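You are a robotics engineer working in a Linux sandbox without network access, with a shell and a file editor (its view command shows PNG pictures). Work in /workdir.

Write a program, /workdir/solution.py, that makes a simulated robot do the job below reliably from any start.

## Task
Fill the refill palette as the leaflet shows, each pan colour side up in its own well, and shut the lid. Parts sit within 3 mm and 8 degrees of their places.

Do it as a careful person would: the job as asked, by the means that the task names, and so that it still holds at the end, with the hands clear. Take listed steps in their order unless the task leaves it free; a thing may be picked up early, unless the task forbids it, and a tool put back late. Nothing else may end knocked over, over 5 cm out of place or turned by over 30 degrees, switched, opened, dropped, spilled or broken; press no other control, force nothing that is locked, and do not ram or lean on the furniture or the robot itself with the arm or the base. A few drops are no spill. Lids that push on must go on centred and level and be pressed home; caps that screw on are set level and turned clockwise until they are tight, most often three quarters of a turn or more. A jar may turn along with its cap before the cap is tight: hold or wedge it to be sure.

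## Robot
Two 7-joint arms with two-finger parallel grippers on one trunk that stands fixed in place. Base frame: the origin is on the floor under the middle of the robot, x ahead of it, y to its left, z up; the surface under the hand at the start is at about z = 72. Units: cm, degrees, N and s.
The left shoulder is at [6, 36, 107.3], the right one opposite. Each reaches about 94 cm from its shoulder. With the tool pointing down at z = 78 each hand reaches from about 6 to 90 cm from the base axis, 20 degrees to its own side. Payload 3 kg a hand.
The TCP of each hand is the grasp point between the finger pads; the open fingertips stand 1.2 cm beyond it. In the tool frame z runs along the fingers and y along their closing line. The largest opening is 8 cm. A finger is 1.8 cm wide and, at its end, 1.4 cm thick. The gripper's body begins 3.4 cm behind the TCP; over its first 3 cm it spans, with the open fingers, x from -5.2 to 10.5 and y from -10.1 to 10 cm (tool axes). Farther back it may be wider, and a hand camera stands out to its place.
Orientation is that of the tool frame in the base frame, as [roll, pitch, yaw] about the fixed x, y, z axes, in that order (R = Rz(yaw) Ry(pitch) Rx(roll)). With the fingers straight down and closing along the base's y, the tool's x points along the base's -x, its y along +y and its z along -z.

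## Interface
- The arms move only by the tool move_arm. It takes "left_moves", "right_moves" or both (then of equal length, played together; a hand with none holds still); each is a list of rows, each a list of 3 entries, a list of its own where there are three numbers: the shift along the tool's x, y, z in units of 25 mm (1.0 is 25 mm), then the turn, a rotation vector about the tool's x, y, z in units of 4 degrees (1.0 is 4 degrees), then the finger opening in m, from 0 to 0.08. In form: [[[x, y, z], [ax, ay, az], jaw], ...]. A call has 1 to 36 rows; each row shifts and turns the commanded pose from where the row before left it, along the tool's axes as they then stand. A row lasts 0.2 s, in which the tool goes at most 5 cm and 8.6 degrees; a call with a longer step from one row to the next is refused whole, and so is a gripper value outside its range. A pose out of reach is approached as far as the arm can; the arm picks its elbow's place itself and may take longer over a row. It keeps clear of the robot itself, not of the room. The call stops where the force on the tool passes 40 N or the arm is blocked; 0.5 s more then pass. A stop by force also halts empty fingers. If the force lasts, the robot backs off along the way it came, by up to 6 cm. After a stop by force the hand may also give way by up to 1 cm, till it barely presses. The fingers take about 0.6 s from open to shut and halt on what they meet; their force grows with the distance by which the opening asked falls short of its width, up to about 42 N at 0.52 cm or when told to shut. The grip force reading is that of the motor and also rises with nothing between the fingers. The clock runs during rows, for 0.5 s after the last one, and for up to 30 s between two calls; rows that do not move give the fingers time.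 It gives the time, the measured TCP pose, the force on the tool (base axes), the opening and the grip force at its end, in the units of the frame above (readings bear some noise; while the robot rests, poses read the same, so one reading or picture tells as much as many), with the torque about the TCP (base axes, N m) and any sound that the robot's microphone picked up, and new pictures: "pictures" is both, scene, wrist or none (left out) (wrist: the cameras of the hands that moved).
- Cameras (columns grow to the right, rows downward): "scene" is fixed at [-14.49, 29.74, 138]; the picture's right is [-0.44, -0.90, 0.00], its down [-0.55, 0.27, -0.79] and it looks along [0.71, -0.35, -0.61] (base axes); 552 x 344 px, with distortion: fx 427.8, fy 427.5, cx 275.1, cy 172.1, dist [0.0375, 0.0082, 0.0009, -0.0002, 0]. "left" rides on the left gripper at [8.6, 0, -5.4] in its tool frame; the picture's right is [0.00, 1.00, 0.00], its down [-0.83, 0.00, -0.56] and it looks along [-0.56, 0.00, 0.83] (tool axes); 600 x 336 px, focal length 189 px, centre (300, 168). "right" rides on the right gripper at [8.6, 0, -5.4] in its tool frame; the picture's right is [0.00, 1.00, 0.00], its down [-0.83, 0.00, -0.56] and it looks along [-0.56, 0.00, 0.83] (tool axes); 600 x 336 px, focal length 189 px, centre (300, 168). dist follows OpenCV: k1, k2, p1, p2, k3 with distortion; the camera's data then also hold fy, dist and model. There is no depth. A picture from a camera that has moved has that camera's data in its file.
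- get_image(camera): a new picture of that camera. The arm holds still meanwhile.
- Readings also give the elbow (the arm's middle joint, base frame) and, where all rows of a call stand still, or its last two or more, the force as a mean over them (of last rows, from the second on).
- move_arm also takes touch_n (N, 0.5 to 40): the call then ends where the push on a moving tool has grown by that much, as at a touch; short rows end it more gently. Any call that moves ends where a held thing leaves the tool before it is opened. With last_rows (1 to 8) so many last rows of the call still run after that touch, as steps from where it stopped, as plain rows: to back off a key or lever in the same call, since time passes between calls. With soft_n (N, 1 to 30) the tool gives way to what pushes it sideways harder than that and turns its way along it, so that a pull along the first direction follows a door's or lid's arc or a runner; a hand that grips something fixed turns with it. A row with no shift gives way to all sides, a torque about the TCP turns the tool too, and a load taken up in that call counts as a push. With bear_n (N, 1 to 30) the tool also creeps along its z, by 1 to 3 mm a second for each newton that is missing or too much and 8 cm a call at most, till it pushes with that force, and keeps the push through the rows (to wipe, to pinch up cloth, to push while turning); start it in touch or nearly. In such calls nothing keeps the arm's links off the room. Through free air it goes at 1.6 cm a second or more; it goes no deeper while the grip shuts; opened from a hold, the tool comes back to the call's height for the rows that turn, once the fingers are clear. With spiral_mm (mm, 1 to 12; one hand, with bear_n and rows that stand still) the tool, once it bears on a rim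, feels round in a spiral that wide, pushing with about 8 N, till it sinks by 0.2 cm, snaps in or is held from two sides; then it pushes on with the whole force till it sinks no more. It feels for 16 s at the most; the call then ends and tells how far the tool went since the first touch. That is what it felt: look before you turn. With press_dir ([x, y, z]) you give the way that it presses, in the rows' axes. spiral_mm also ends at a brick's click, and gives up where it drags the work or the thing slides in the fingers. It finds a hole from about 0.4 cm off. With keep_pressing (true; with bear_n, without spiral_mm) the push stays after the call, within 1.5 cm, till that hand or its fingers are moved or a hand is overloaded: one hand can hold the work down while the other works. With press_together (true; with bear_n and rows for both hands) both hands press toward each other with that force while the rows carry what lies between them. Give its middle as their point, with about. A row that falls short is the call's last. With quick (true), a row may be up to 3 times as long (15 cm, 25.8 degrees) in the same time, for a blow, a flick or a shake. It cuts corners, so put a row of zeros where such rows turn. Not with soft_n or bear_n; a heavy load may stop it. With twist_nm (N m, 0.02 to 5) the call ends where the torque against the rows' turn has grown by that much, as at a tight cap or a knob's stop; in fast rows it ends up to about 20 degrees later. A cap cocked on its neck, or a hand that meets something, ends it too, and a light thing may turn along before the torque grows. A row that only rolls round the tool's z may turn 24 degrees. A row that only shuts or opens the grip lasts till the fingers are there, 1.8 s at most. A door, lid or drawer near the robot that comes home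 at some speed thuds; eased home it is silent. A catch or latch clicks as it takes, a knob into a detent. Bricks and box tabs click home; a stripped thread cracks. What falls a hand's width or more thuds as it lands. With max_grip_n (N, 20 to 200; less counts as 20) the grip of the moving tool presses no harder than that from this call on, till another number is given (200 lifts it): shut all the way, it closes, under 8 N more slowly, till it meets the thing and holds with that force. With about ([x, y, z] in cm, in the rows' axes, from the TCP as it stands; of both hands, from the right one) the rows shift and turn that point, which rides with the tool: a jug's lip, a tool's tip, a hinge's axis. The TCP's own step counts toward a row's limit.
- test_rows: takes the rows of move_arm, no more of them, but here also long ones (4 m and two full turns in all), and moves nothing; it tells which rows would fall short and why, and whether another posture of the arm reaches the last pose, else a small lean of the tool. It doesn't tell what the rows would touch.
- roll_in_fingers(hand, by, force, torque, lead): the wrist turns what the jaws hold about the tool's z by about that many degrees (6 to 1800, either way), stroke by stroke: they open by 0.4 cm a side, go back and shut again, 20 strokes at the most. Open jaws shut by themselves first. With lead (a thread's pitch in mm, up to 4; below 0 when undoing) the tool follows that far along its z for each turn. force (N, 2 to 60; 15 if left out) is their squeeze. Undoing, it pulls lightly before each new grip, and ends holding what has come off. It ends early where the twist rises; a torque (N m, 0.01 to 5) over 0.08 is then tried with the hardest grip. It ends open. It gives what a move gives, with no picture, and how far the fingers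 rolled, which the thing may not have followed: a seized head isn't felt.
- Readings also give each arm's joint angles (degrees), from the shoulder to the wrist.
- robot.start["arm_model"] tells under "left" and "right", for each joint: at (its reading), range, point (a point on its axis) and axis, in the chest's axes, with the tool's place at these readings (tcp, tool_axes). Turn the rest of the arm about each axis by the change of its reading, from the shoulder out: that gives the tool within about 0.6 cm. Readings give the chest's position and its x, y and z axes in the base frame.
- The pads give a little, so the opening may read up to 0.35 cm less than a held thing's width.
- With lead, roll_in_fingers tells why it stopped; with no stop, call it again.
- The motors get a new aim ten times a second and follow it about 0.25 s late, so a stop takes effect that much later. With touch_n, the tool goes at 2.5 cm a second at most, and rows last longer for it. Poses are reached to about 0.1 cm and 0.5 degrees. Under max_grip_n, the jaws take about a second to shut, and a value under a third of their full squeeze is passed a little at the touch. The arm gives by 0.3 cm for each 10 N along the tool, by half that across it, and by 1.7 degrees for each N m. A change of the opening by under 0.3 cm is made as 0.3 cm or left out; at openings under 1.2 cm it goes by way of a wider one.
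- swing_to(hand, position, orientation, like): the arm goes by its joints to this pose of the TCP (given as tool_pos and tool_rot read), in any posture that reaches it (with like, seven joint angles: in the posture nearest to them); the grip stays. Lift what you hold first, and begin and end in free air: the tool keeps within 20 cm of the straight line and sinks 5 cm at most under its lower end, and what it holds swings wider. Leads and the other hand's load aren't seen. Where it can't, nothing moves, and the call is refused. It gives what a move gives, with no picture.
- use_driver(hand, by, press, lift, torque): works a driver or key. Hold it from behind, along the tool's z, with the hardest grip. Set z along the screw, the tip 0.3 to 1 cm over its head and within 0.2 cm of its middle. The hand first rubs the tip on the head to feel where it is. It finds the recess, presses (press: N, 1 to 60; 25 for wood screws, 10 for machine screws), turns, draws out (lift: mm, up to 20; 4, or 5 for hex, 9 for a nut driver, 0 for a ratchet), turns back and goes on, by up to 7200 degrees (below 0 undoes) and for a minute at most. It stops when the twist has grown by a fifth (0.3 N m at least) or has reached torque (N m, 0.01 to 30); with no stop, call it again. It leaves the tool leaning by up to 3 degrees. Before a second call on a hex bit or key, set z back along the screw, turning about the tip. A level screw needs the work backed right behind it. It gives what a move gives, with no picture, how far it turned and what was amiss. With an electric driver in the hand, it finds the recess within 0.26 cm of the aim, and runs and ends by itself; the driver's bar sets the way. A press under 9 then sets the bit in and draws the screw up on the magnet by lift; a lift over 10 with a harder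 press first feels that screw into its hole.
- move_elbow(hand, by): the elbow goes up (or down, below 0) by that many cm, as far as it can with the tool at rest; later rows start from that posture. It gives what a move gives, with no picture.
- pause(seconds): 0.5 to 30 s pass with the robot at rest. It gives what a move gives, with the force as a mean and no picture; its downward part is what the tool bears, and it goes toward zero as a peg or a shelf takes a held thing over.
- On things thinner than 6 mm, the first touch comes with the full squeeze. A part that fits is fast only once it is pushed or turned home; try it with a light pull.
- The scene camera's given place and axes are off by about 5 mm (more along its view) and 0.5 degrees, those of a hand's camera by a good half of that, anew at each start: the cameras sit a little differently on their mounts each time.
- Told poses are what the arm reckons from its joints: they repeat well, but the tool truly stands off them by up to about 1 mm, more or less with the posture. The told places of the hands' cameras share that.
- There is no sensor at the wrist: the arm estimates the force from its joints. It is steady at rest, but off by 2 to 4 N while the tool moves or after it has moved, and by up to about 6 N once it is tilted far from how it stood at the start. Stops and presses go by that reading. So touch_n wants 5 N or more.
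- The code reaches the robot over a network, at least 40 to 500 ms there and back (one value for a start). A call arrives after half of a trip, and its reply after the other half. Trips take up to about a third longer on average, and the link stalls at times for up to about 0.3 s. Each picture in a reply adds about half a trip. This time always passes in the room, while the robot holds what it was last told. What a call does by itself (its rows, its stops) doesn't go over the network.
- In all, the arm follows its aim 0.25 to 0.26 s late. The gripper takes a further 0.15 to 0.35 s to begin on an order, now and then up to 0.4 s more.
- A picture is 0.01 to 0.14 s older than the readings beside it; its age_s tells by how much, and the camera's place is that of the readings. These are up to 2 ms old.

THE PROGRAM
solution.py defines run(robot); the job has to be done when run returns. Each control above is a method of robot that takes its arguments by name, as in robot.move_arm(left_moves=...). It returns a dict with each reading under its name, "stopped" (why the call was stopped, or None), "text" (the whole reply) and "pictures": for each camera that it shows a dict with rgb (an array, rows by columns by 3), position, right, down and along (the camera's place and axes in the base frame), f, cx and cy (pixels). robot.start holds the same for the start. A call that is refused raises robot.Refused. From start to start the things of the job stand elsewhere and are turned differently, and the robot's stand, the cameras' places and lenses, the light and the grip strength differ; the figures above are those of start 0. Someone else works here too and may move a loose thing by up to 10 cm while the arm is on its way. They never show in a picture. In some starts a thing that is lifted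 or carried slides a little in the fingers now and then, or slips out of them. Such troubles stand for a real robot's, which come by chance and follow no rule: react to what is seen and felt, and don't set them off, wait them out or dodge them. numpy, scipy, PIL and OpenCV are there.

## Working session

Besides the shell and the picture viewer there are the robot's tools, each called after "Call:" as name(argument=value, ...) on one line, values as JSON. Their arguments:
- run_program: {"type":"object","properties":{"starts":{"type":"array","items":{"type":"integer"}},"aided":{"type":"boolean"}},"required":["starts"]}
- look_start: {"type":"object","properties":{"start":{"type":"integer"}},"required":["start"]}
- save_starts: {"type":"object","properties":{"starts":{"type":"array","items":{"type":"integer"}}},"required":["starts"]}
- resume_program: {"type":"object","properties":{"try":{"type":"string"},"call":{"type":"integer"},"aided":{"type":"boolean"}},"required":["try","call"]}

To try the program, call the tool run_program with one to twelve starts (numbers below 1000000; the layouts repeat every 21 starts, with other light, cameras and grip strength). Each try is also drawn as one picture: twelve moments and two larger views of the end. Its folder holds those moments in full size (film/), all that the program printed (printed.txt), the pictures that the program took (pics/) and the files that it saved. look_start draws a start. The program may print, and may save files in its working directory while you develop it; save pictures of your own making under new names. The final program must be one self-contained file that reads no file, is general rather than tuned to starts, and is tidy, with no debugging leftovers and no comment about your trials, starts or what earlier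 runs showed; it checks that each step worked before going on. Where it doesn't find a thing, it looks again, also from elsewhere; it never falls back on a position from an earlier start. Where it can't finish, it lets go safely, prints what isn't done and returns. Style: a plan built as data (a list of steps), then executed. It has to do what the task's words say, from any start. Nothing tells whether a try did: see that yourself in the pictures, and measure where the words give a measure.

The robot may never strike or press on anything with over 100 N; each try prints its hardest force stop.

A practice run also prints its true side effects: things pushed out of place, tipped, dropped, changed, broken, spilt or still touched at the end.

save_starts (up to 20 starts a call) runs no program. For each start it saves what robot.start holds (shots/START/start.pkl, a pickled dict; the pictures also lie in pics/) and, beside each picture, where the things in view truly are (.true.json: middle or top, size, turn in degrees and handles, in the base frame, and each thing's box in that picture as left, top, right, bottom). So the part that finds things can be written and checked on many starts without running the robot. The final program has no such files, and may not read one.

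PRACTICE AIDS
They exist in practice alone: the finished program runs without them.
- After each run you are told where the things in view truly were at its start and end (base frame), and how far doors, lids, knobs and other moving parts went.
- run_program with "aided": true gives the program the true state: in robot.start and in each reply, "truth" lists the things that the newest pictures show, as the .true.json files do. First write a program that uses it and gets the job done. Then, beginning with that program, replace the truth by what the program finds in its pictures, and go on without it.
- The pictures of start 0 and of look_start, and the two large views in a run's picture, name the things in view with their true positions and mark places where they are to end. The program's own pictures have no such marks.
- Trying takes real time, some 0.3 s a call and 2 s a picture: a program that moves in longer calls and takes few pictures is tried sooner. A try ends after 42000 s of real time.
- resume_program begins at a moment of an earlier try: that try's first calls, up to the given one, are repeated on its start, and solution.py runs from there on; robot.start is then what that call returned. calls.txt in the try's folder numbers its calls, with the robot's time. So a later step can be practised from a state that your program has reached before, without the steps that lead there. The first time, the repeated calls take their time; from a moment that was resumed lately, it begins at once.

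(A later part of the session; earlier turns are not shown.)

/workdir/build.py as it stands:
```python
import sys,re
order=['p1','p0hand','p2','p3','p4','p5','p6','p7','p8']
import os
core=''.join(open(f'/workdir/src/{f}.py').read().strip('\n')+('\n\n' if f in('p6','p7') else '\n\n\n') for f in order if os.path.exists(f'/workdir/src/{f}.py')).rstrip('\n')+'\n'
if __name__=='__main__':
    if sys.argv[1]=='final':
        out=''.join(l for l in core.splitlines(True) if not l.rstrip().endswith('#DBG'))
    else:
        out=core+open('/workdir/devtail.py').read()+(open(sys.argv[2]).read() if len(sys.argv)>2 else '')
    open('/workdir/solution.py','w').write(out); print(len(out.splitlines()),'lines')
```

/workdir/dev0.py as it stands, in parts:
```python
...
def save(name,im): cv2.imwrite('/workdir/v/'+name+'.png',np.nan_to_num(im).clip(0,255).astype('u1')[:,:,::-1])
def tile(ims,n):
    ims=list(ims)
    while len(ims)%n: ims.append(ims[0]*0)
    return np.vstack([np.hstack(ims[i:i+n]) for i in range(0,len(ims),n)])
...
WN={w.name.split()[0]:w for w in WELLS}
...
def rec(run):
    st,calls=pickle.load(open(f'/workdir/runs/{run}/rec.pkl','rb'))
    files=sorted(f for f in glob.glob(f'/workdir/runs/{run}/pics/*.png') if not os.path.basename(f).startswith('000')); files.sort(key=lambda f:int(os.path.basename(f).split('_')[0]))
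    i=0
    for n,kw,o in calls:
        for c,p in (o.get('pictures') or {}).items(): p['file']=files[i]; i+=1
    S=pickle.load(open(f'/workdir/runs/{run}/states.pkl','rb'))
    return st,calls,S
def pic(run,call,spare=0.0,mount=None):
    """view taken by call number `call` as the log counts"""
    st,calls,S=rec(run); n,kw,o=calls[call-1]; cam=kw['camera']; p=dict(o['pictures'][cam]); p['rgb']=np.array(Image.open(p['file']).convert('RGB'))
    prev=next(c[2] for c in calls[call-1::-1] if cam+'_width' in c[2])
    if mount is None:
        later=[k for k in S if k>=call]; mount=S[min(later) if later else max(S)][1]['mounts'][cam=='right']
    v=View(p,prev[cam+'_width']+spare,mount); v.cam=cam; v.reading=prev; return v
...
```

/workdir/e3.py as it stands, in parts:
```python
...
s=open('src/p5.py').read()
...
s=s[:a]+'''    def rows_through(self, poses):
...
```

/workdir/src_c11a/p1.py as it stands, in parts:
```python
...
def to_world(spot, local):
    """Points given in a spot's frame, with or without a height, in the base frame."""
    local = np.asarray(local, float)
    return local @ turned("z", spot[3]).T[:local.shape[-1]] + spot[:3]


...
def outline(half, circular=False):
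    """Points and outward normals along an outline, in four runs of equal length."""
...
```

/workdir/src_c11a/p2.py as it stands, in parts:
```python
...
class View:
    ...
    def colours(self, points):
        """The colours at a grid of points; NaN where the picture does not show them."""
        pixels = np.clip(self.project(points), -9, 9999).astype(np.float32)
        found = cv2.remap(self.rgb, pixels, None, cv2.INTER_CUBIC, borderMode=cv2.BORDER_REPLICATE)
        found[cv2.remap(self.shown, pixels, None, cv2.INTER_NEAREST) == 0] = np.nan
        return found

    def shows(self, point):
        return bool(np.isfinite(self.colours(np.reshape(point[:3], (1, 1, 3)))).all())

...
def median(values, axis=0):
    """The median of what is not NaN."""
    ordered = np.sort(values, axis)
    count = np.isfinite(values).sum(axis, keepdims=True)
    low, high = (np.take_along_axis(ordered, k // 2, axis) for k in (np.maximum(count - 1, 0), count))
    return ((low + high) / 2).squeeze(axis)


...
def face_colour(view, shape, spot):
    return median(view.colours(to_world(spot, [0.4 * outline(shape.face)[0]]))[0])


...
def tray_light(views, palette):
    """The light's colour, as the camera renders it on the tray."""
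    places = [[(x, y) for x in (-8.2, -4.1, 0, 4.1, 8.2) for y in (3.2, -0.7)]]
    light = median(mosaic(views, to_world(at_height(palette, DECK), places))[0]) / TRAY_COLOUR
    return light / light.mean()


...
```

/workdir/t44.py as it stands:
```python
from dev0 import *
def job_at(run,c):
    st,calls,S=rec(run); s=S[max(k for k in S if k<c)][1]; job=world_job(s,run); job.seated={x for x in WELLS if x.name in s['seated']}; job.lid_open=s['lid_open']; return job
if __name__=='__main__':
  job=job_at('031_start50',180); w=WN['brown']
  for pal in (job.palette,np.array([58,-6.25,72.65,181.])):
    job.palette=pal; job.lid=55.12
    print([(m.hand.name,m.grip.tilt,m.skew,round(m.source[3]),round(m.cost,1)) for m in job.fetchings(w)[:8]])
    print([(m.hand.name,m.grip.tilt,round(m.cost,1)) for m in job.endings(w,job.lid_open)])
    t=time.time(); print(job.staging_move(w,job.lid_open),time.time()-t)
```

View /workdir/v/a.png

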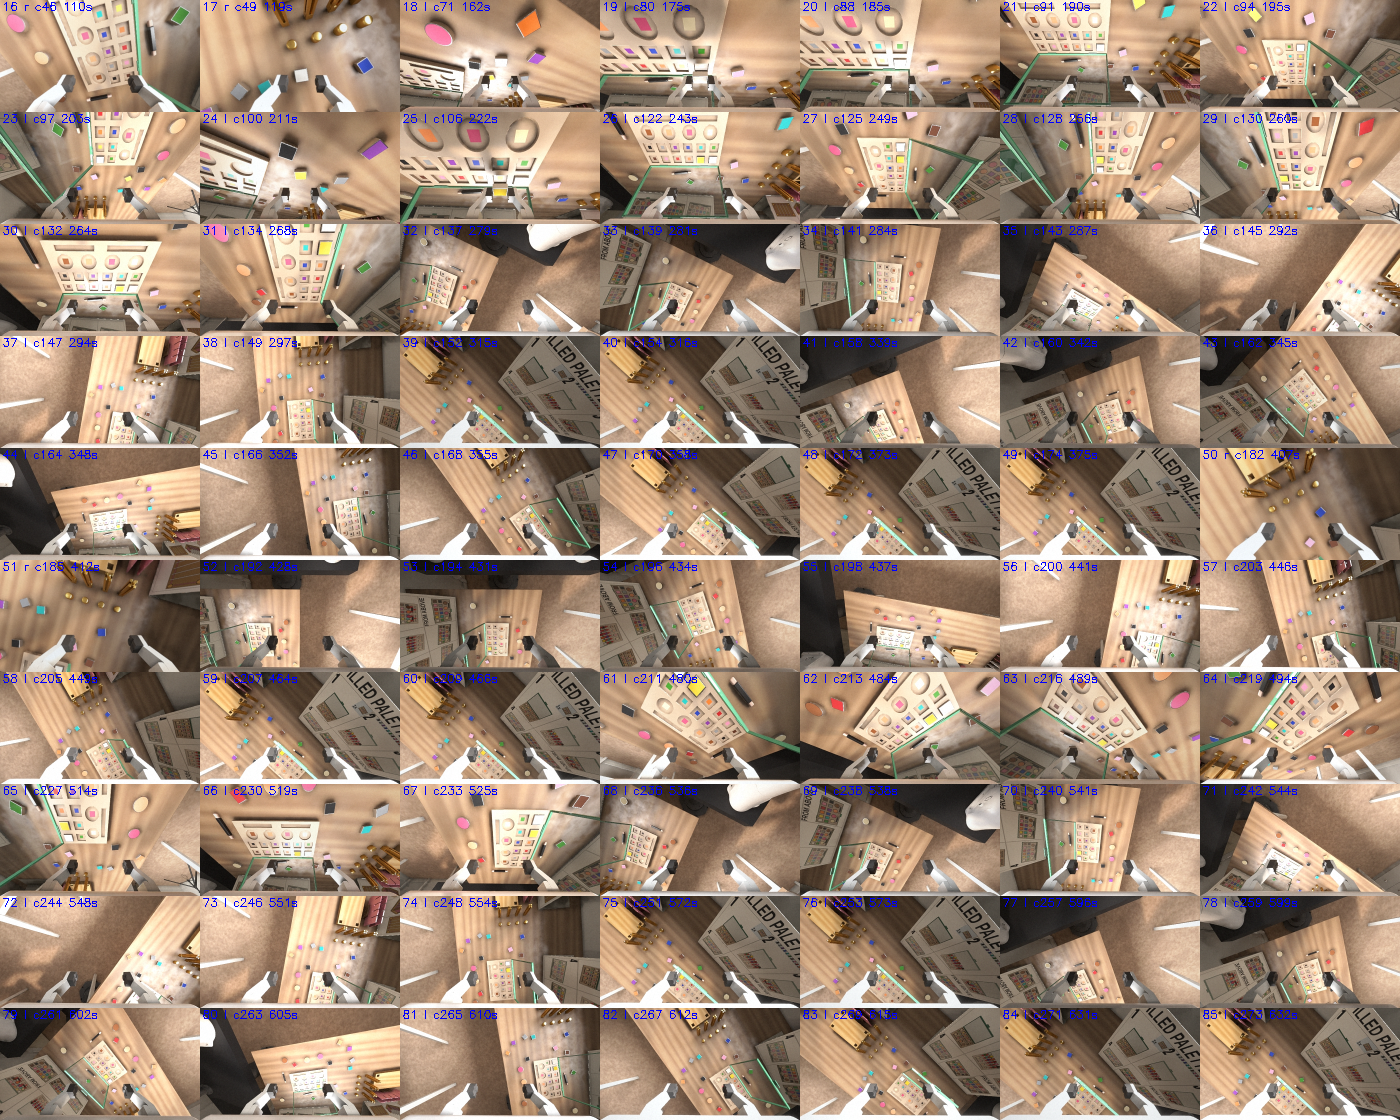

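```bash
cd /workdir && sed -n '48,322p;443,510p' src/p2.py | grep -v '#DBG'
```

```text
    def colours(self, points):
        """The colours at a grid of points; NaN where the picture does not show them."""
        pixels = np.clip(self.project(points), -9, 9999).astype(np.float32)
        found = cv2.remap(self.rgb, pixels, None, cv2.INTER_CUBIC, borderMode=cv2.BORDER_REPLICATE)
        found[cv2.remap(self.shown, pixels, None, cv2.INTER_NEAREST) == 0] = np.nan
        return found

    def shows(self, point):
        return bool(np.isfinite(self.colours(np.reshape(point[:3], (1, 1, 3)))).all())

    def without(self, boxes):
        """The same view, less all that lies on or behind these boxes."""
        view = copy.copy(self)
        rays = self.ray(np.dstack(np.indices(self.shown.shape, float)[::-1]))
        for box in boxes:
            start, along = (self.position - box.middle) @ box.axes, rays @ box.axes + 1e-9
            first, second = ((side * (box.half + 0.25) - start) / along for side in (-1, 1))
            enter, leave = np.minimum(first, second).max(-1), np.maximum(first, second).min(-1)
            view.shown = view.shown & (leave < np.maximum(enter, 0))
        return view


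def grid(half, step):
    """A grid of (x, y) about the origin; x runs along the columns and y along the rows."""
    xs, ys = (np.arange(-round(h / step), round(h / step) + 1) * step for h in half)
    return np.stack(np.meshgrid(xs, ys), -1)


def median(values, axis=0):
    """The median of what is not NaN."""
    ordered = np.sort(values, axis)
    count = np.isfinite(values).sum(axis, keepdims=True)
    low, high = (np.take_along_axis(ordered, k // 2, axis) for k in (np.maximum(count - 1, 0), count))
    return ((low + high) / 2).squeeze(axis)


def mosaic(views, points, blend=median):
    return blend(np.array([view.colours(points) for view in views]))


def logs(colours):
    return np.log(np.maximum(colours, 0) + 15.0)


def chroma(colours):
    red, green, blue = np.moveaxis(logs(colours), -1, 0)
    return np.stack([red - green, (red + green) / 2 - blue], -1)


def peaks(score, spacing, least):
    """Rows and columns of the local maxima, the best first."""
    rows, columns = np.nonzero((score >= ndimage.maximum_filter(score, spacing)) & (score > least))
    order = np.argsort(-score[rows, columns])
    return list(zip(rows[order], columns[order]))


def step_edge(strips):
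    """How much the colour changes along each strip."""
    return np.linalg.norm(ndimage.gaussian_filter1d(logs(strips), 2.0, axis=1, order=1), axis=-1) * 10


def bright_edge(strips):
    """How much each strip brightens outward."""
    return ndimage.gaussian_filter1d(np.sqrt(np.abs(strips.mean(-1))), 2.0, axis=1, order=1) * 2


def face_edge(strips, face):
    """How fast each strip departs from the colour `face`, where it first does so."""
    unlike = np.linalg.norm(strips - face, axis=-1) / (face.mean() + 60)
    reached = ndimage.maximum_filter1d(np.nan_to_num(unlike), 15, axis=1, origin=7) + 0 * unlike
    inside = 1 / (1 + (np.roll(unlike, 12, axis=1) / 0.4) ** 4)
    return ndimage.gaussian_filter1d(reached, 2.0, axis=1, order=1) * 10 * inside


def face_colour(view, shape, spot):
    return median(view.colours(to_world(spot, [0.4 * outline(shape.face)[0]]))[0])


def fit_outline(view, spot, half, circular, response, reach=0.5, swing=6.0):
    """Move an outline from `spot` onto the picture's edges, in the spot's plane.

    Returns the new spot, the share of each side that lies on an edge, and by
    how much the outline had to grow.
    """
    points, normals = outline(half, circular)
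    lever = np.radians(points[:, 0] * normals[:, 1] - points[:, 1] * normals[:, 0])
    effect = np.c_[normals, lever, np.ones(len(points))]
    index = np.arange(len(points))
    spot, step = np.array(spot, float), 0.02
    for span, turn in ((reach, swing), (0.1, 0.0)):
        offsets = np.arange(-span - 0.5, span + 0.5, step)
        strips = points[:, None] + normals[:, None] * offsets[:, None]
        strength = np.maximum(np.nan_to_num(response(view.colours(to_world(spot, strips)))), 0)
        shifts = np.linspace(-span, span, 2 * int(span / 0.08) + 1)
        turns = np.linspace(-turn, turn, 2 * int(turn * half[0] / 5) + 1)
        trials = np.stack(np.meshgrid(shifts, shifts, turns, [0.0]), -1).reshape(-1, 4)
        where = np.clip(np.round((trials @ effect.T - offsets[0]) / step), 8, len(offsets) - 9).astype(int)
        support = ndimage.uniform_filter1d(strength / (strength + 0.4), 3, axis=1)[index, where]
        window = where[support.sum(1).argmax()][:, None] + np.arange(-6, 7)
        top = window[index, strength[index[:, None], window].argmax(1)]
        before, peak, after = (strength[index, top + k] for k in (-1, 0, 1))
        edge = (peak > 0.08) & (peak >= before) & (peak >= after)
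        found = offsets[top] + step * (after - before) / (2 * np.maximum(2 * peak - before - after, 1e-6))
        trust = edge * peak / (peak + 0.2)
        weight = trust
        for _ in range(5):
            change = np.linalg.solve((effect.T * weight) @ effect + np.diag([0.01, 0.01, 1e-5, 0.05]),
                                     effect.T @ (weight * found))
            miss = found - effect @ change
            weight = trust / (1 + (miss / 0.03) ** 2)
        spot = np.array([*to_world(spot, change[:2]), spot[3] + change[2]])
    return spot, (edge & (np.abs(miss) < 0.07)).reshape(4, -1).mean(1), change[3]


def spot_palette(views, middle, half, yaws, filled):
    """The palette's rough spot within `half` of `middle`, and how well its pattern of colours fits there."""
    step, border = 0.25, 52
    field = grid(np.add(half, border * step), step) + middle[:2]
    picture = chroma(mosaic(views, np.dstack([field, np.full(field.shape[:2], FLOOR + len(filled) / len(WELLS))])))
    picture = np.where(np.isnan(picture), chroma(TRAY_COLOUR), picture).astype(np.float32)
    picture = cv2.GaussianBlur(picture, (0, 0), 1.5)
    local = grid((border * step,) * 2, step)
    pattern = np.zeros(local.shape, np.float32)
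    for well in CHIPPED:
        size = well.shape.half[0] if well in filled else well.shape.chip
        pattern[np.abs(local - well.place).max(-1) < size] = chroma(np.array(well.colour)) - chroma(TRAY_COLOUR)
    pattern = cv2.GaussianBlur(pattern, (0, 0), 1.5)
    tray = (np.abs(local) < TRAY - 0.7).all(-1).astype(np.float32)
    inner = np.s_[border:-border, border:-border]
    best = None, -np.inf
    for yaw in yaws:
        turn = cv2.getRotationMatrix2D((border, border), -float(yaw), 1)
        mask, wanted = (cv2.warpAffine(image, turn, tray.shape) for image in (tray / tray.sum(), pattern))
        wanted -= (wanted * mask[..., None]).sum((0, 1))
        match = sum(cv2.filter2D(picture[..., k], -1, wanted[..., k] * mask) for k in (0, 1))
        spread = cv2.filter2D((picture ** 2).sum(-1), -1, mask) - (cv2.filter2D(picture, -1, mask) ** 2).sum(-1)
        score = (match / np.sqrt((np.abs(spread) + 1e-3) * ((wanted ** 2).sum(-1) * mask).sum()))[inner]
        at = np.unravel_index(score.argmax(), score.shape)
        if score[at] > best[1]:
            best = np.array([*field[inner][at], FLOOR, yaw]), float(score[at])
    return best


def sight_chips(view, palette, wells, reach):
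    """(well, pixel) for the middle of each of these wells' chips that shows clearly."""
    sightings = []
    for well in wells:
        guess = spot_in(palette, well.place, FLOOR)
        if not well.shape.chip or not view.shows(guess):
            continue
        spot, shares, growth = fit_outline(view, guess, (well.shape.chip,) * 2, False, step_edge, reach, 0.0)
        if shares.min() > 0.6 and abs(growth) < 0.08:
            sightings.append((well, view.project(spot[:3])))
    return sightings


def calibrate(views, palette, mount, filled):
    """The palette's spot and the camera's mount that best explain the chips in these views."""
    empty = [well for well in CHIPPED if well not in filled]
    guesses = [spot_palette([view], palette, (1.5, 1.5), palette[3] + np.arange(-3, 4), filled)[0] for view in views]
    for reach in (0.4, 0.2):
        seen = [(view, sight_chips(view, guess, empty, reach)) for view, guess in zip(views, guesses)]
        seen = [(view, np.array([w.place for w, _ in chips]), np.array([p for _, p in chips]))
                for view, chips in seen if len(chips) >= 4]
        if len(seen) < 2:
            return None

        def misses(guess):
            spot, sags = np.array([guess[0], guess[1], FLOOR, guess[2]]), guess[9:].reshape(-1, 3)
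            for view in views:
                view.remount(guess[3:9])
            return np.concatenate([(view.project(to_world(spot, places) + sag) - pixels).ravel() / 0.15
                                   for (view, places, pixels), sag in zip(seen, sags)]
                                  + [guess[3:9] / 0.3, guess[9:] / 0.03])

        fit = least_squares(misses, np.r_[palette[[0, 1, 3]], mount, np.zeros(3 * len(seen))], loss="soft_l1")
        error = np.median(np.abs(misses(fit.x)))
        palette, mount = np.array([fit.x[0], fit.x[1], FLOOR, fit.x[2]]), fit.x[3:9]
        guesses = [palette] * len(views)
    return (palette, mount) if error < 2 else None


def tray_light(views, palette):
    """The light's colour, as the camera renders it on the tray."""
    places = [[(x, y) for x in (-8.2, -4.1, 0, 4.1, 8.2) for y in (3.2, -0.7)]]
    light = median(mosaic(views, to_world(at_height(palette, DECK), places))[0]) / TRAY_COLOUR
    return light / light.mean()


@dataclass(eq=False)
class Find:
    """Something that looks like a part."""
    shape: Shape
    spot: np.ndarray
    score: float
    colour: np.ndarray    # as it would look in the tray's light
    shine: float          # how much that differs from view to view

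    def mismatch(self, colour):
        colour = np.asarray(colour, float)
        hue = np.linalg.norm(chroma(self.colour) - chroma(colour))
        return float(np.hypot(hue, 0.7 * (logs(self.colour) - logs(colour)).mean()))

    def is_tin(self):
        """Whether it is a pan's underside, which has no colour and shines differently from each side."""
        return self.shine > 0.28 and self.mismatch(TIN_COLOUR * np.clip(self.colour.mean() / 150, 0.7, 2.0)) < 0.2

    def passes_for(self, well):
        """Whether it shows a colour, and no other well's colour suits it clearly better."""
        least = min(self.mismatch(other.colour) for other in WELLS if other.shape is self.shape)
        return self.mismatch(well.colour) < min(least + 0.1, 0.6) and (self.shape is STICK or not self.is_tin())


def shine(views, shape, spot):
    faces = np.array([face_colour(view, shape, spot) for view in views if view.shows(spot)]).reshape(-1, 3)
    hues = chroma(faces[faces.max(1) < 240])
    return float(np.hypot(np.ptp(logs(faces).mean(1)), 4 * np.linalg.norm(np.ptp(hues, 0)))) if len(hues) else 0.0


def search_parts(views, middle, half, light, base=TABLE, shapes=(SQUARE, ROUND, STICK), blend=median):
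    """Everything with a part's outline and a plain face that lies on the height `base`."""
    step, border = 0.15, 24
    field = grid(np.add(half, border * step), step) + middle[:2]
    picture = mosaic(views, np.dstack([field, np.full(field.shape[:2], base + 0.95)]), blend) / light
    tones = logs(picture).astype(np.float32)
    dx, dy = (np.nan_to_num(ndimage.gaussian_filter(tones, (0.7, 0.7, 0), order=order))
              for order in ((0, 1, 0), (1, 0, 0)))
    slopes = [np.linalg.norm(dx * np.cos(a) + dy * np.sin(a), axis=-1) for a in np.arange(12) * np.pi / 12]
    slopes = [(slope / (slope + 0.08)).astype(np.float32) for slope in slopes]
    edges = [cv2.dilate(slopes[k] - 0.6 * slopes[k - 6], np.ones((2, 2))) for k in range(12)]
    busy = np.where(np.isnan(tones[..., 0]), 1, np.maximum(slopes[0], slopes[6]))
    rows, columns = np.array(busy.shape) - 2 * border

    def shifted(image, point):
        column, row = np.round(point / step).astype(int) + border
        return image[row:row + rows, column:column + columns]

    finds = []
    for shape in shapes:
        rim = np.add(shape.face, 0.07 * (shape is not STICK))
        points, normals = (part[1::3] for part in outline(rim, shape is ROUND))
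        inside = np.unique(points * [0.5, 0.0 if shape is STICK else 0.5], axis=0)
        yaws = np.arange(0, shape.period or 1, 5 if shape is STICK else 10)
        scores = []
        for yaw in yaws:
            turn = turned("z", yaw)[:2, :2].T
            bins = np.round((np.degrees(np.arctan2(normals[:, 1], normals[:, 0])) + yaw) / 15).astype(int) % 12
            sides = np.array([shifted(edges[k], point) for k, point in zip(bins, points @ turn)])
            sides = sides.reshape(4, -1, rows, columns).mean(1)
            plain = np.mean([shifted(busy, point) for point in inside @ turn], 0)
            scores.append(0.5 * sides.mean(0) + 0.5 * sides.min(0) - (0.2 if shape is STICK else 0.5) * plain)
        best = np.max(scores, 0)
        for row, column in peaks(best, 15, 0.1)[:60]:
            yaw = yaws[np.argmax([score[row, column] for score in scores])]
            spot = np.array([*field[row + border, column + border], base + shape.height, yaw])
            around = outline(np.add(shape.half, 1.1), shape is not STICK)[0]
            face, table = (median(mosaic(views, to_world(spot, part[None]), blend)[0]) / light
                           for part in (inside, around))
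            if base == TABLE and not chroma(table)[0] > 0.08:
                continue
            shade = table.mean() / TRAY_COLOUR.mean() / (TABLE_SHADE if base == TABLE else 1.0)
            if shape is STICK:
                tips = mosaic(views, to_world(spot, [[(x, 0, -0.2) for x in (-3.6, 3.6)]]), blend)[0] / light
                if not (tips.mean(1) > max(0.9 * table.mean(), 1.5 * face.mean())).all():
                    continue
                face = face * shade * np.mean(STICK_COLOUR) / face.mean()
            if np.isfinite(shade * face.sum()):
                finds.append(Find(shape, spot, float(best[row, column]), face / shade, shine(views, shape, spot)))
    if STICK in shapes and blend is median:    # a handle that glints in most views is still dark in one
        finds += [replace(find, score=find.score - 0.15)
                  for find in search_parts(views, middle, half, light, base, (STICK,), np.fmin.reduce)]
    return finds


def fit_handle(view, spot, reach, swing):
    """The outline of an applicator's handle, whose dark flank and end make it seem larger toward the camera."""
    camera = to_local(spot, view.position)
    swell = np.clip(camera[:2] / camera[2], -1, 1) * (0.12, 0.3)
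    found, shares, growth = fit_outline(view, spot_in(spot, swell, spot[2]), np.add(STICK.face, (0, abs(swell[1]))),
                                        False, bright_edge, reach, swing)
    return spot_in(found, -swell, spot[2]), shares, growth


def fit_part(view, shape, spot, reach=0.4, swing=8.0, inverted=False, sides=2.4):
    """A level part's exact spot, starting from a rough one; None unless so many sides of its outline are there."""
    if shape is STICK:
        found, shares, growth = fit_handle(view, spot, reach, swing)
    else:
        found, shares, growth = fit_outline(view, spot, shape.half if inverted else shape.face, shape is ROUND,
                                            partial(face_edge, face=face_colour(view, shape, spot)),
                                            reach, swing if shape.period else 0.0)
    return found if shares.sum() > sides and (shares[:2] + shares[2:]).min() > 0.9 and abs(growth) < 0.12 else None


def fit_askew(views, shape, spot, inverted=False):
    """The spot of a part that may lie at any height and aslant, the height of its highest edge, and the fit."""
    dice = np.random.default_rng(0)
    points, normals = (part[1::2] for part in outline(shape.half if inverted else shape.face, shape is ROUND))
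    gaps = np.repeat([-0.25, -0.06, 0.06, 0.25], len(points))[:, None]
    points, normals = np.tile(points, (4, 1)), np.tile(normals, (4, 1))
    weights = np.tile(-np.sign(gaps[:, 0]), (len(views), 1))
    if shape is STICK:   # a flank that faces the camera is as dark as the top
        weights *= [((to_local(spot, view.position)[:2] - points) * normals).sum(1) < 0.5 for view in views]
    faces = [face_colour(view, shape, spot) for view in views]
    slant = 4.0 if shape is STICK else 10.0
    pose, spread = np.r_[spot, 0, 0, 0], np.array([0.3, 0.3, 0.4, 6.0, slant, 10.0 * (shape is not STICK), 0.04])
    for _ in range(18):
        trials = pose + spread * dice.normal(size=(400, 7))
        axes = turned("z", trials[:, 3]) @ turned("y", trials[:, 4]) @ turned("x", trials[:, 5])
        rings = points + (gaps + np.clip(trials[:, 6, None, None], -0.15, 0.1)) * normals
        places = trials[:, None, :3] + rings @ axes.transpose(0, 2, 1)[:, :2]
        unlike = np.array([np.linalg.norm(view.colours(places) - face, axis=-1) / (0.15 * face.mean() + 10)
                           for view, face in zip(views, faces)])
        shown = np.einsum("vtp,vp->t", np.isfinite(unlike), np.abs(weights)).max() + 10
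        scores = np.einsum("vtp,vp->t", np.nan_to_num(2 / (1 + unlike ** 2) - 1), weights) / shown
        best = np.argsort(-scores)[:40]
        pose, spread = trials[best].mean(0), 1.15 * trials[best].std(0)
    return pose[:4], pose[2] + shape.half[0] * np.sin(np.radians(np.hypot(*pose[4:6]))), scores[best].mean()


def fit_palette(view, palette, filled, focus):
    """The palette's spot as this view shows it, truest near the well `focus`; None if it is not there."""
    marks = {well: np.r_[well.place, well.shape.height * (well in filled)] for well in CHIPPED}
    expected = [well for well in CHIPPED if view.shows(to_world(palette, marks[well]))]
    seen = sight_chips(view, palette, [well for well in expected if well not in filled], 0.5)
    pans = [(well, fit_part(view, well.shape, np.r_[to_world(palette, marks[well]), palette[3]], 0.5, 0.0))
            for well in expected if well in filled]
    seen += [(well, view.project(spot[:3])) for well, spot in pans if spot is not None]
    if len(seen) < max(0.4 * len(expected), 2):
        return None
    places, pixels = np.array([marks[well] for well, _ in seen]), np.array([pixel for _, pixel in seen])
    doubts = 0.1 + 0.02 * np.linalg.norm(places[:, :2] - focus.place, axis=1) + 0.6 * places[:, 2]

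    def misses(spot):
        return np.r_[((view.project(to_world(spot, places)) - pixels) / doubts[:, None]).ravel(),
                     (spot - at_height(palette, FLOOR)) / (1.0, 1.0, 0.04, 1.0)]

    fit = least_squares(misses, palette, loss="soft_l1")
    return fit.x if np.median(np.abs(fit.fun[:-4])) < 3 else None
```

```bash
cd /workdir
python build.py dev
```

```text
2199 lines
```

Call:
run_program(starts=[113])

```text
start 113: the program ran to its end; ended at 1877 s after 873 calls; force stops 0; side effects: none; picture: runs/042_start113/film.png
truly, at the start (base frame, cm): refill palette middle [57.9, -6.0, 72.6], turned 180.0 degrees; white eyeshadow pan middle [86.0, -8.7, 72.5], turned -8.0 degrees; yellow eyeshadow pan middle [77.5, 1.0, 72.5], turned -57.0 degrees; orange eyeshadow pan middle [78.6, 16.5, 72.5], turned -120.0 degrees; red eyeshadow pan middle [50.3, 7.4, 72.5], turned -158.0 degrees; pink eyeshadow pan middle [76.6, -13.7, 72.5], turned 21.0 degrees; brown eyeshadow pan middle [72.6, -20.5, 72.5], turned 82.0 degrees; green eyeshadow pan middle [59.4, -22.8, 72.5], turned -128.0 degrees; teal eyeshadow pan middle [85.8, -1.0, 72.5], turned -170.0 degrees; blue eyeshadow pan middle [83.9, -21.7, 72.5], turned 16.0 degrees; purple eyeshadow pan middle [84.3, 11.9, 72.5], turned -88.0 degrees; grey eyeshadow pan middle [86.7, 4.3, 72.5], turned -58.0 degrees; black eyeshadow pan middle [72.8, 4.8, 72.5], turned 98.0 degrees; highlighter pan middle [34.5, -20.4, 72.5], turned 87.0 degrees; rose blush pan middle [66.9, 10.1, 72.5], turned 33.0 degrees; peach blush pan middle [58.6, 9.3, 72.5], turned 80.0 degrees
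truly, at the end (base frame, cm): refill palette middle [58.4, -6.1, 72.6], turned 180.0 degrees; white eyeshadow pan middle [68.6, -11.3, 73.2], turned -90.0 degrees; yellow eyeshadow pan middle [64.5, -11.3, 73.2], turned -90.0 degrees; orange eyeshadow pan middle [60.5, -11.3, 73.2], turned -90.0 degrees; red eyeshadow pan middle [56.4, -11.2, 73.2], turned -90.0 degrees; pink eyeshadow pan middle [52.3, -11.2, 73.2], turned 90.0 degrees; brown eyeshadow pan middle [48.2, -11.2, 73.2], turned 90.0 degrees; green eyeshadow pan middle [68.7, -7.3, 73.2], turned 180.0 degrees; teal eyeshadow pan middle [64.6, -7.3, 73.2], turned 180.0 degrees; blue eyeshadow pan middle [60.5, -7.3, 73.2], turned 90.0 degrees; purple eyeshadow pan middle [56.4, -7.3, 73.2], turned -1.0 degrees; grey eyeshadow pan middle [52.3, -7.3, 73.2], turned 0.0 degrees; black eyeshadow pan middle [48.1, -7.2, 73.2], turned 90.0 degrees; highlighter pan middle [67.1, -3.1, 73.1], turned 117.0 degrees; rose blush pan middle [61.3, -3.2, 73.1], turned 33.0 degrees; peach blush pan middle [55.5, -3.0, 73.1], turned 83.0 degrees
The palette is filled and its lid is shut.
873 calls; slips 0 troubles 3 []
```

```bash
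cd /workdir && W=170 ./lg 042_start113 0 900 "TROUBLE|FOUND|candidate|seated\?|seated finds|STAGE|SEAT |sits|survey|DRAW|RAKE|TURN|TOPPLE" | head -90; grep " found " runs/042_start113/log.txt | sed -n '2p;4p' | cut -c1-1100
```

```text
[21] survey [58.25 -6. 72.65 180.] 0.65
[46] STAGE white pan right G35,0 -8 [86.2 -8.8 73.78 342. 35.] [78. 8. 73.78 382. 35.] 29.46
[61] SEAT white pan left G-8,0.4 [77.67 7.96 73.89 201.83 -8.] [68.08 -10.93 74.54 89.46 -8.] 15.97
[91] sits white pan False
[99] seated finds white pan [(0.7, 0.09)]
[99] seated? white pan [-0.01 -0.01 -0.15] -0.06 0.69 3 True
[99] SEAT yellow pan left G-8,0.4 [77.3 1.3 73.89 120. -8.] [64.02 -10.86 74.54 89.86 -8.] 9.28
[118] sits yellow pan (([0.03, 0.03, 0.]), 0.17147076023442764)
[125] seated finds orange pan [(0.24, 0.83)]
[125] candidate True [52.13 -6.94 73. 0.] 0.28 0.25 0.31 [51.88 -7.18 72.93 2.11] 73.01 0.24
[125] candidate True [67.88 -7.09 73.65 0.] 0.27 0.25 0.42 [67.94 -6.98 73.2 -0.71] 73.28 0.26
[125] candidate True [63.53 -6.19 74.65 0.] 0.23 0.25 0.67 [62.74 -8.51 73.22 14.4] 73.48 0.15
[125] candidate True [66.38 -7.24 74.65 0.] 0.23 0.25 0.29 [66.93 -6.46 74.29 12.15] 74.55 0.22
[125] candidate True [60.53 -7.09 74.15 0.] 0.22 0.25 1.45 [59.88 -7.11 72.93 -1.02] 73.01 0.21
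[125] candidate True [48.68 -0.19 74.65 20.] 0.22 0.25 0.40 [47.43 0.22 73.8 3.73] 74.38 0.25
[125] candidate True [59.93 -7.09 73.65 0.] 0.21 0.25 0.43 [59.97 -7.18 72.81 -0.43] 72.83 0.29
[125] candidate True [56.78 -7.09 74.15 0.] 0.21 0.25 0.90 [55.92 -7.06 72.83 -0.62] 72.98 0.27
[140] survey [58. -6.25 72.65 180.] 0.82
[145] DRAW orange pan right G48,0 [91.88 -24.61 74.47 45. 48.] [87.98 -26.86 74.47 45. 48.] 30.73
[171] seated finds orange pan None
[171] candidate False [97.9 -24.1 73. 0.] 0.11 0.30 0.14 [97.63 -24.11 73.12 -0.64] 73.25 0.19
[171] candidate False [92.65 -24.1 73. 0.] 0.12 0.38 0.14 [92.79 -23.72 72.77 -6.74] 73.72 0.26
[188] survey [58. -6. 72.65 180.] 0.88
[192] SEAT orange pan left G-8,0.4 [79.05 16.9 73.89 60. -8.] [60.01 -10.82 74.54 89.5 -8.] 9.24
[213] sits orange pan (([0.04, -0.06, 0.]), 0.43171739820411403)
[213] SEAT red pan left G-8,0.4 [50.58 7.69 73.89 20. -8.] [55.85 -10.81 74.54 89.86 -8.] 9.92
[227] sits red pan (([0.03, -0.07, 0.]), 0.1376309637309987)
[227] STAGE pink pan right G-10,0 0 [76.6 -13.75 73.62 380. -10.] [52. 8. 73.62 400. -10.] 21.04
[247] SEAT pink pan left G-8,0.4 [52.37 8.33 73.89 40. -8.] [51.84 -10.81 74.54 89.95 -8.] 13.43
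[266] sits pink pan (([0.04, -0.04, 0.]), 0.14746334778880055)
[279] STAGE brown pan right G0,0 0 [72.7 -20.5 73.48 260. 0.] [52. 8. 73.48 260. 0.] 19.69
[293] STAGE green pan right G0,0 0 [59.5 -22.75 73.48 230. 0.] [78. -24. 73.48 190. 0.] 22.47
[304] STAGE blue pan right G-18,0 0 [83.95 -21.7 73.7 200. -18.] [72. 14. 73.7 220. -18.] 23.21
[336] STAGE second applicator right G0,0 0 [56.2 -18.1 73.38 185. 0.] [76. -12. 73.38 185. 0.] 17.45
[373] SEAT brown pan left G-8,0.4 [52.12 8.41 73.89 80.4 -8.] [47.72 -10.72 74.54 89.8 -8.] 14.99
[391] sits brown pan (([0.05, -0.1 , 0.]), 0.42539181767449463)
[391] SEAT green pan right G12,0 [78. -23.98 73.94 100.1 12.] [68.24 -7.29 74.59 89.89 12.] 16.52
[411] sits green pan (([0.03, -0.06, 0.]), -0.3757347966902955)
[411] STAGE teal pan right G42,0 0 [85.9 -1. 73.77 380. 42.] [52. 6. 73.77 360. 42.] 32.40
[429] SEAT teal pan left G0,0 [52. 6.03 73.78 89.57 0.] [64.13 -7.23 74.43 89.44 0.] 9.26
[450] sits teal pan (([0.04, -0.05, 0.]), -0.18842950553317905)
[450] SEAT blue pan left G0,0 [72.06 13.98 73.78 40.04 0.] [60.16 -7.3 74.43 89.75 0.] 5.63
[467] sits blue pan (([-0.01, 0.01, 0.]), -0.5003289031955376)
[467] SEAT purple pan left G12,0 [84.25 11.9 73.94 0. 12.] [56.25 -7.26 74.59 89.73 12.] 13.83
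[486] sits purple pan (([0.04, -0.02, 0.]), -0.135487267190058)
[486] STAGE grey pan left G35,0 45 [86.8 4.25 73.78 -15. 35.] [78. 12. 73.78 5. 35.] 27.63
[502] SEAT grey pan left G0,0 [78.01 11.94 73.78 50.1 0.] [52.13 -7.27 74.43 89.78 0.] 5.46
[537] seated finds grey pan [(0.53, 0.09)]
[537] seated? grey pan [0.05 0.04 -0.08] -0.06 0.72 3 True
[537] SEAT black pan left G0,0 [73. 4.85 73.78 90. 0.] [48.03 -7.26 74.43 89.78 0.] 4.80
[569] seated finds black pan [(0.62, 0.09)]
[569] seated? black pan [0.02 0. -0.09] -0.00 0.67 3 True
[569] SEAT first applicator left G0,0 [41.2 -0.7 73.68 90. 0.] [64.19 0.08 74.33 179.78 0.] 6.71
[588] sits first applicator (([0.1, -0.1, 0.]), -0.08635582995978552)
[588] SEAT second applicator right G0,0 [76.13 -11.98 73.68 185.1 0.] [52.59 0.12 74.33 179.85 0.] 9.73
[609] sits second applicator (([0.02, -0.08, 0.]), -0.538504449457406)
[609] SEAT highlighter left G0,0 [34.75 -20.35 73.78 60. 0.] [67.03 -3.22 74.43 89.54 0.] 9.29
[628] sits highlighter False
[636] seated finds highlighter [(0.6, 0.27)]
[636] seated? highlighter [-0.02 -0.03 -0.05] 0.02 0.61 3 True
[636] SEAT rose blush left G0,0 [67. 10.1 73.78 90. 0.] [61.35 -3.11 74.43 89.77 0.] 4.80
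[655] sits rose blush (([0.05, 0.05, 0.]), 0.0)
[655] SEAT peach blush left G0,0 [58.6 9.35 73.78 90. 0.] [55.55 -3.07 74.43 89.79 0.] 4.80
[658] TROUBLE set the peach blush into its well it was not where it had been
[666] seated finds peach blush [(0.21, 0.64)]
[666] candidate False [45.55 11.15 73.65 0.] 0.42 0.09 0.08 [44.82 11.23 73.08 14.12] 73.10 0.54
[666] candidate False [46.3 11. 74.15 0.] 0.30 0.11 0.16 [45.86 11.09 73.83 -13.62] 73.91 0.31
[666] candidate False [47.05 11.15 74.65 0.] 0.32 0.17 0.54 [46.48 11.02 74.28 2.28] 74.35 0.29
[666] candidate True [52.6 -3.4 74.65 0.] 0.22 0.25 0.41 [52.72 -3.74 74.25 5.97] 74.90 0.16
[666] candidate True [50.65 -1.6 74.15 0.] 0.21 0.25 2.15 [50.11 -1.51 74.11 15.55] 74.43 0.29
[666] candidate True [57.55 -3.55 74.65 0.] 0.18 0.25 0.33 [58.16 -3.73 74.17 -6.83] 74.50 0.20
[666] candidate True [52.75 -3.7 74.15 0.] 0.13 0.25 0.33 [52.94 -3.79 73.91 2.15] 74.34 0.19
[666] candidate False [50.8 21.35 73. 0.] 0.16 0.46 0.32 [50.7 21.29 72.85 -12.14] 73.33 0.22
[680] survey [58.5 -6. 72.65 180.] 0.94
[680] SEAT peach blush left G0,0 [62.5 4.7 73.78 90. 0.] [55.65 -2.95 74.43 89. 0.] 4.82
[704] seated finds peach blush [(0.55, 0.41)]
[704] candidate False [45.18 9.95 74.15 0.] 0.44 0.16 0.00 [44.96 10.39 73.56 2.6] 73.58 0.41
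[704] candidate False [45.48 9.05 74.65 0.] 0.34 0.15 0.12 [45.46 9.03 74.68 17.25] 74.79 0.35
[704] candidate False [60.33 -10.75 74.65 0.] 0.26 0.13 0.11 [60.48 -11.25 73.68 -3.51] 74.36 0.33
[704] candidate False [60.03 -10.75 74.15 0.] 0.20 0.15 0.00 [60.52 -11.29 73.62 -3.46] 74.32 0.35
[704] candidate False [44.88 9.95 73.65 0.] 0.16 0.13 0.00 [44.84 10.75 73.29 5.92] 73.32 0.42
[704] candidate False [55.98 -2.95 73. 0.] 0.45 0.43 0.00 [55.55 -3.04 73.58 7.84] 73.64 0.66
[704] candidate True [49.08 -10. 74.65 0.] 0.21 0.25 1.21 [48.17 -10.92 73.91 2.45] 74.45 0.28
[704] candidate True [49.83 -3.1 73.65 0.] 0.19 0.25 0.72 [49.75 -2.84 72.89 7.37] 73.04 0.24
[704] FOUND peach blush [55.55 -3.04 73.58 7.84] 73.64 False
[704] SEAT bronzer left G0,0 [44.8 11.45 73.78 90. 0.] [49.75 -3.06 74.43 89.77 0.] 6.14
[722] sits bronzer (([-0.02, -0.05, 0.]), 0.0)
[734] seated finds white pan [(0.54, 0.09)]
[734] seated? white pan [-0.03 0.01 -0.03] 0.02 0.68 3 True
[734] seated finds yellow pan [(0.53, 0.29)]
[32] found [ 57.88  -6.05  72.65 179.86] 112.05 [  50.38  -32.55   72.   -185.03] 63 {'whi': ([86.2, -8.8, 73.0, 80.0], 0.63, 0.08), 'yel': ([77.5, 1.0, 73.0, 30.0], 0.52, 0.5), 'red': ([50.2, 7.6, 73.0, 20.0], 0.42, 0.1), 'pin': ([76.6, -13.8, 73.0, 20.0], 0.6, 0.23), 'bro': ([44.8, 11.4, 73.0, 0.0], 0.38, 0.08), 'gre': ([86.8, 4.2, 73.0, 30.0], 0.48, 0.08), 'tea': ([85.9, -1.0, 73.0, 10.0], 0.39, 0.13), 'blu': ([84.0, -21.5, 73.0, 20.0], 0.48, 0.09), 'pur': ([84.2, 11.9, 73.0, 0.0], 0.46, 0.12), 'bla': ([72.8, 4.8, 73.0, 0.0], 0.48, 0.09), 'fir': ([41.4, -0.7, 72.9, 85.0], 0.57, 0.08), 'sec': ([56.2, -17.6, 72.9, 10.0], 0.47, 0.08), 'hig': ([34.8, -20.5, 73.0, 0.0], 0.63, 0.06), 'ros': ([67.0, 10.1, 73.0, 0.0], 0.47, 0.26), 'pea': ([58.6, 9.2, 73.0, 0.0], 0.55, 0.54)}
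[145] found [ 58.    -6.25  72.65 180.5 ] 111.30 [  50.5   -32.5    72.   -184.53] 51 {'ora': ([92.5, -24.2, 73.0, 60.0], 0.19, 0.24), 'red': ([50.5, 7.6, 73.0, 20.0], 0.35, 0.16), 'pin': ([76.8, -13.8, 73.0, 20.0], 0.54, 0.26), 'bro': ([45.0, 11.3, 73.0, 0.0], 0.43, 0.11), 'gre': ([86.6, 4.2, 73.0, 30.0], 0.42, 0.1), 'tea': ([85.8, -1.2, 73.0, 10.0], 0.37, 0.16), 'blu': ([84.0, -21.5, 73.0, 10.0], 0.46, 0.14), 'pur': ([84.4, 11.9, 73.0, 0.0], 0.45, 0.11), 'bla': ([73.0, 4.8, 73.0, 10.0], 0.46, 0.1), 'fir': ([41.2, -0.5, 72.9, 90.0], 0.56, 0.07), 'sec': ([56.2, -17.6, 72.9, 10.0], 0.44, 0.01), 'hig': ([34.6, -20.3, 73.0, 0.0], 0.62, 0.03), 'ros': ([67.0, 10.1, 73.0, 0.0], 0.46, 0.4), 'pea': ([58.8, 9.4, 73.0, 0.0], 0.54, 0.65)}
```

```bash
cd /workdir && cat > t54.py <<'E'
from t44 import *
run='042_start113'
st,calls,S=rec(run)
ids=[i+1 for i,c in enumerate(calls) if c[0]=='get_image' and i<33]
V=[pic(run,c) for c in ids]
pal=np.array([57.88,-6.05,72.65,179.86]); light=tray_light(V,pal); print(ids,light)
for n,p in (('orange',(78.6,16.5,73,-120)),('yellow',(77.5,1,73,-57)),('peach',(58.6,9.3,73,0))):
    w=WN[n]; p=np.array(p,float); print(n,w.colour)
    around=outline(np.add(w.shape.half,1.1),True)[0]
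    for v in V:
        if v.shows(p): print('  ',face_colour(v,w.shape,p).round(),median(v.colours(to_world(p,around[None]))[0]).round())
save('a',tile([cv2.resize(v.rgb,(450,252)) for v in V[:9]],3))
print(open('devtail.py').read()[:1500])
E
python t54.py; ls v | head -50; ls shots | wc -l
```

```text
[8, 10, 12, 14, 16, 19, 21, 23, 25, 27, 30, 32] [0.99 1.01 1.  ]
orange (215, 115, 55)
   [255. 216. 158.] [245. 200. 158.]
   [253. 216. 157.] [240. 197. 159.]
   [255. 212. 152.] [240. 203. 172.]
   [255. 196. 126.] [224. 183. 145.]
   [238. 164. 102.] [188. 155. 128.]
yellow (224, 200, 66)
   [254. 254. 165.] [222. 183. 146.]
   [255. 255. 138.] [231. 196. 167.]
   [254. 255. 150.] [241. 218. 199.]
   [254. 254. 111.] [203. 168. 136.]
   [255. 254. 112.] [199. 163. 129.]
   [244. 231.  94.] [178. 147. 117.]
   [254. 254. 157.] [228. 187. 151.]
peach (227, 138, 87)
   [255. 255. 207.] [244. 195. 157.]
   [254. 249. 202.] [233. 185. 146.]
   [255. 239. 194.] [226. 178. 141.]
   [253. 242. 195.] [244. 204. 173.]
   [254. 229. 184.] [211. 172. 142.]
   [254. 218. 163.] [202. 159. 123.]
   [253. 213. 163.] [192. 151. 116.]
   [255. 204. 148.] [199. 156. 117.]
   [255. 193. 139.] [192. 153. 116.]

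import pickle, time, traceback
np.set_printoptions(suppress=True, linewidth=250, precision=2, legacy='1.25')
LOG=[]; KEPT={}; REC=[]; CAP=1500
def log(*a): LOG.append('[%d] '%len(REC)+' '.join('%.2f'%x if isinstance(x,(float,np.floating)) else str(x) for x in a))
def keep(k,v): KEPT[k]=v
class Recorder:
    def __init__(s,r): s.r=r; s.start=r.start; s.Refused=r.Refused
    def __getattr__(s,n):
        def call(**kw):
            if len(REC)>=CAP: raise RuntimeError('call cap')
            out=getattr(s.r,n)(**kw)
            REC.append((n,kw,{k:({c:{a:b for a,b in p.items() if a!='rgb'} for c,p in v.items()} if k=='pictures' else v) for k,v in out.items()})); return out
        return call
_run=globals().get('run')
def state(job): return dict(palette=job.palette,lid=job.lid,lid_open=job.lid_open,leaflet=job.leaflet,light=job.light,clutter=[(b.middle,b.axes,b.half) for b in job.clutter],loose={w.name:s.copy() for w,s in job.loose.items()},seated=[w.name for w in job.seated],mounts=[h.mount for h in job.hands],calibrated=[h.calibrated for h in job.hands],active=job.active.name,safe=list(job.safe_places))
STATES={}
_attempt=attempt
def attempt(job,step):
    STATES[len(REC)]=(step.aim,state(job)); log('STEP',step.aim)
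    return _attempt(job,step)
def run(robot):
    t0=time.time()
    try: _run(Recorder(robot))
    except Exception: print(traceback.format_exc()[-500:]); log(traceback.format_exc())
    finally:
        last=next((c[2]['text'] for c in REC[::-1] if 'stops so fa
a.png
b.png
b0.png
b7.png
badA.pkl
badB.pkl
c0.png
c1.pkl
c1.png
c2.pkl
c2.png
cal.pkl
cal1.pkl
e_a.png
e_b.png
e_c.png
e_d.png
e_e.png
e_f.png
e_g.png
e_h.png
e_i.png
e_j.png
e_k.png
e_l.png
e_m.png
m0.png
m1.png
m18.png
m9.png
mcA.txt
mcA2.txt
mcB.txt
mcB2.txt
o.png
o1.txt
o2.txt
od.png
oe.png
oldway.py
out.txt
p041.txt
s0_left.png
s0_right.png
s0_scene.png
s1.txt
s10_left.png
s10_right.png
s10_scene.png
s11_left.png
20
```

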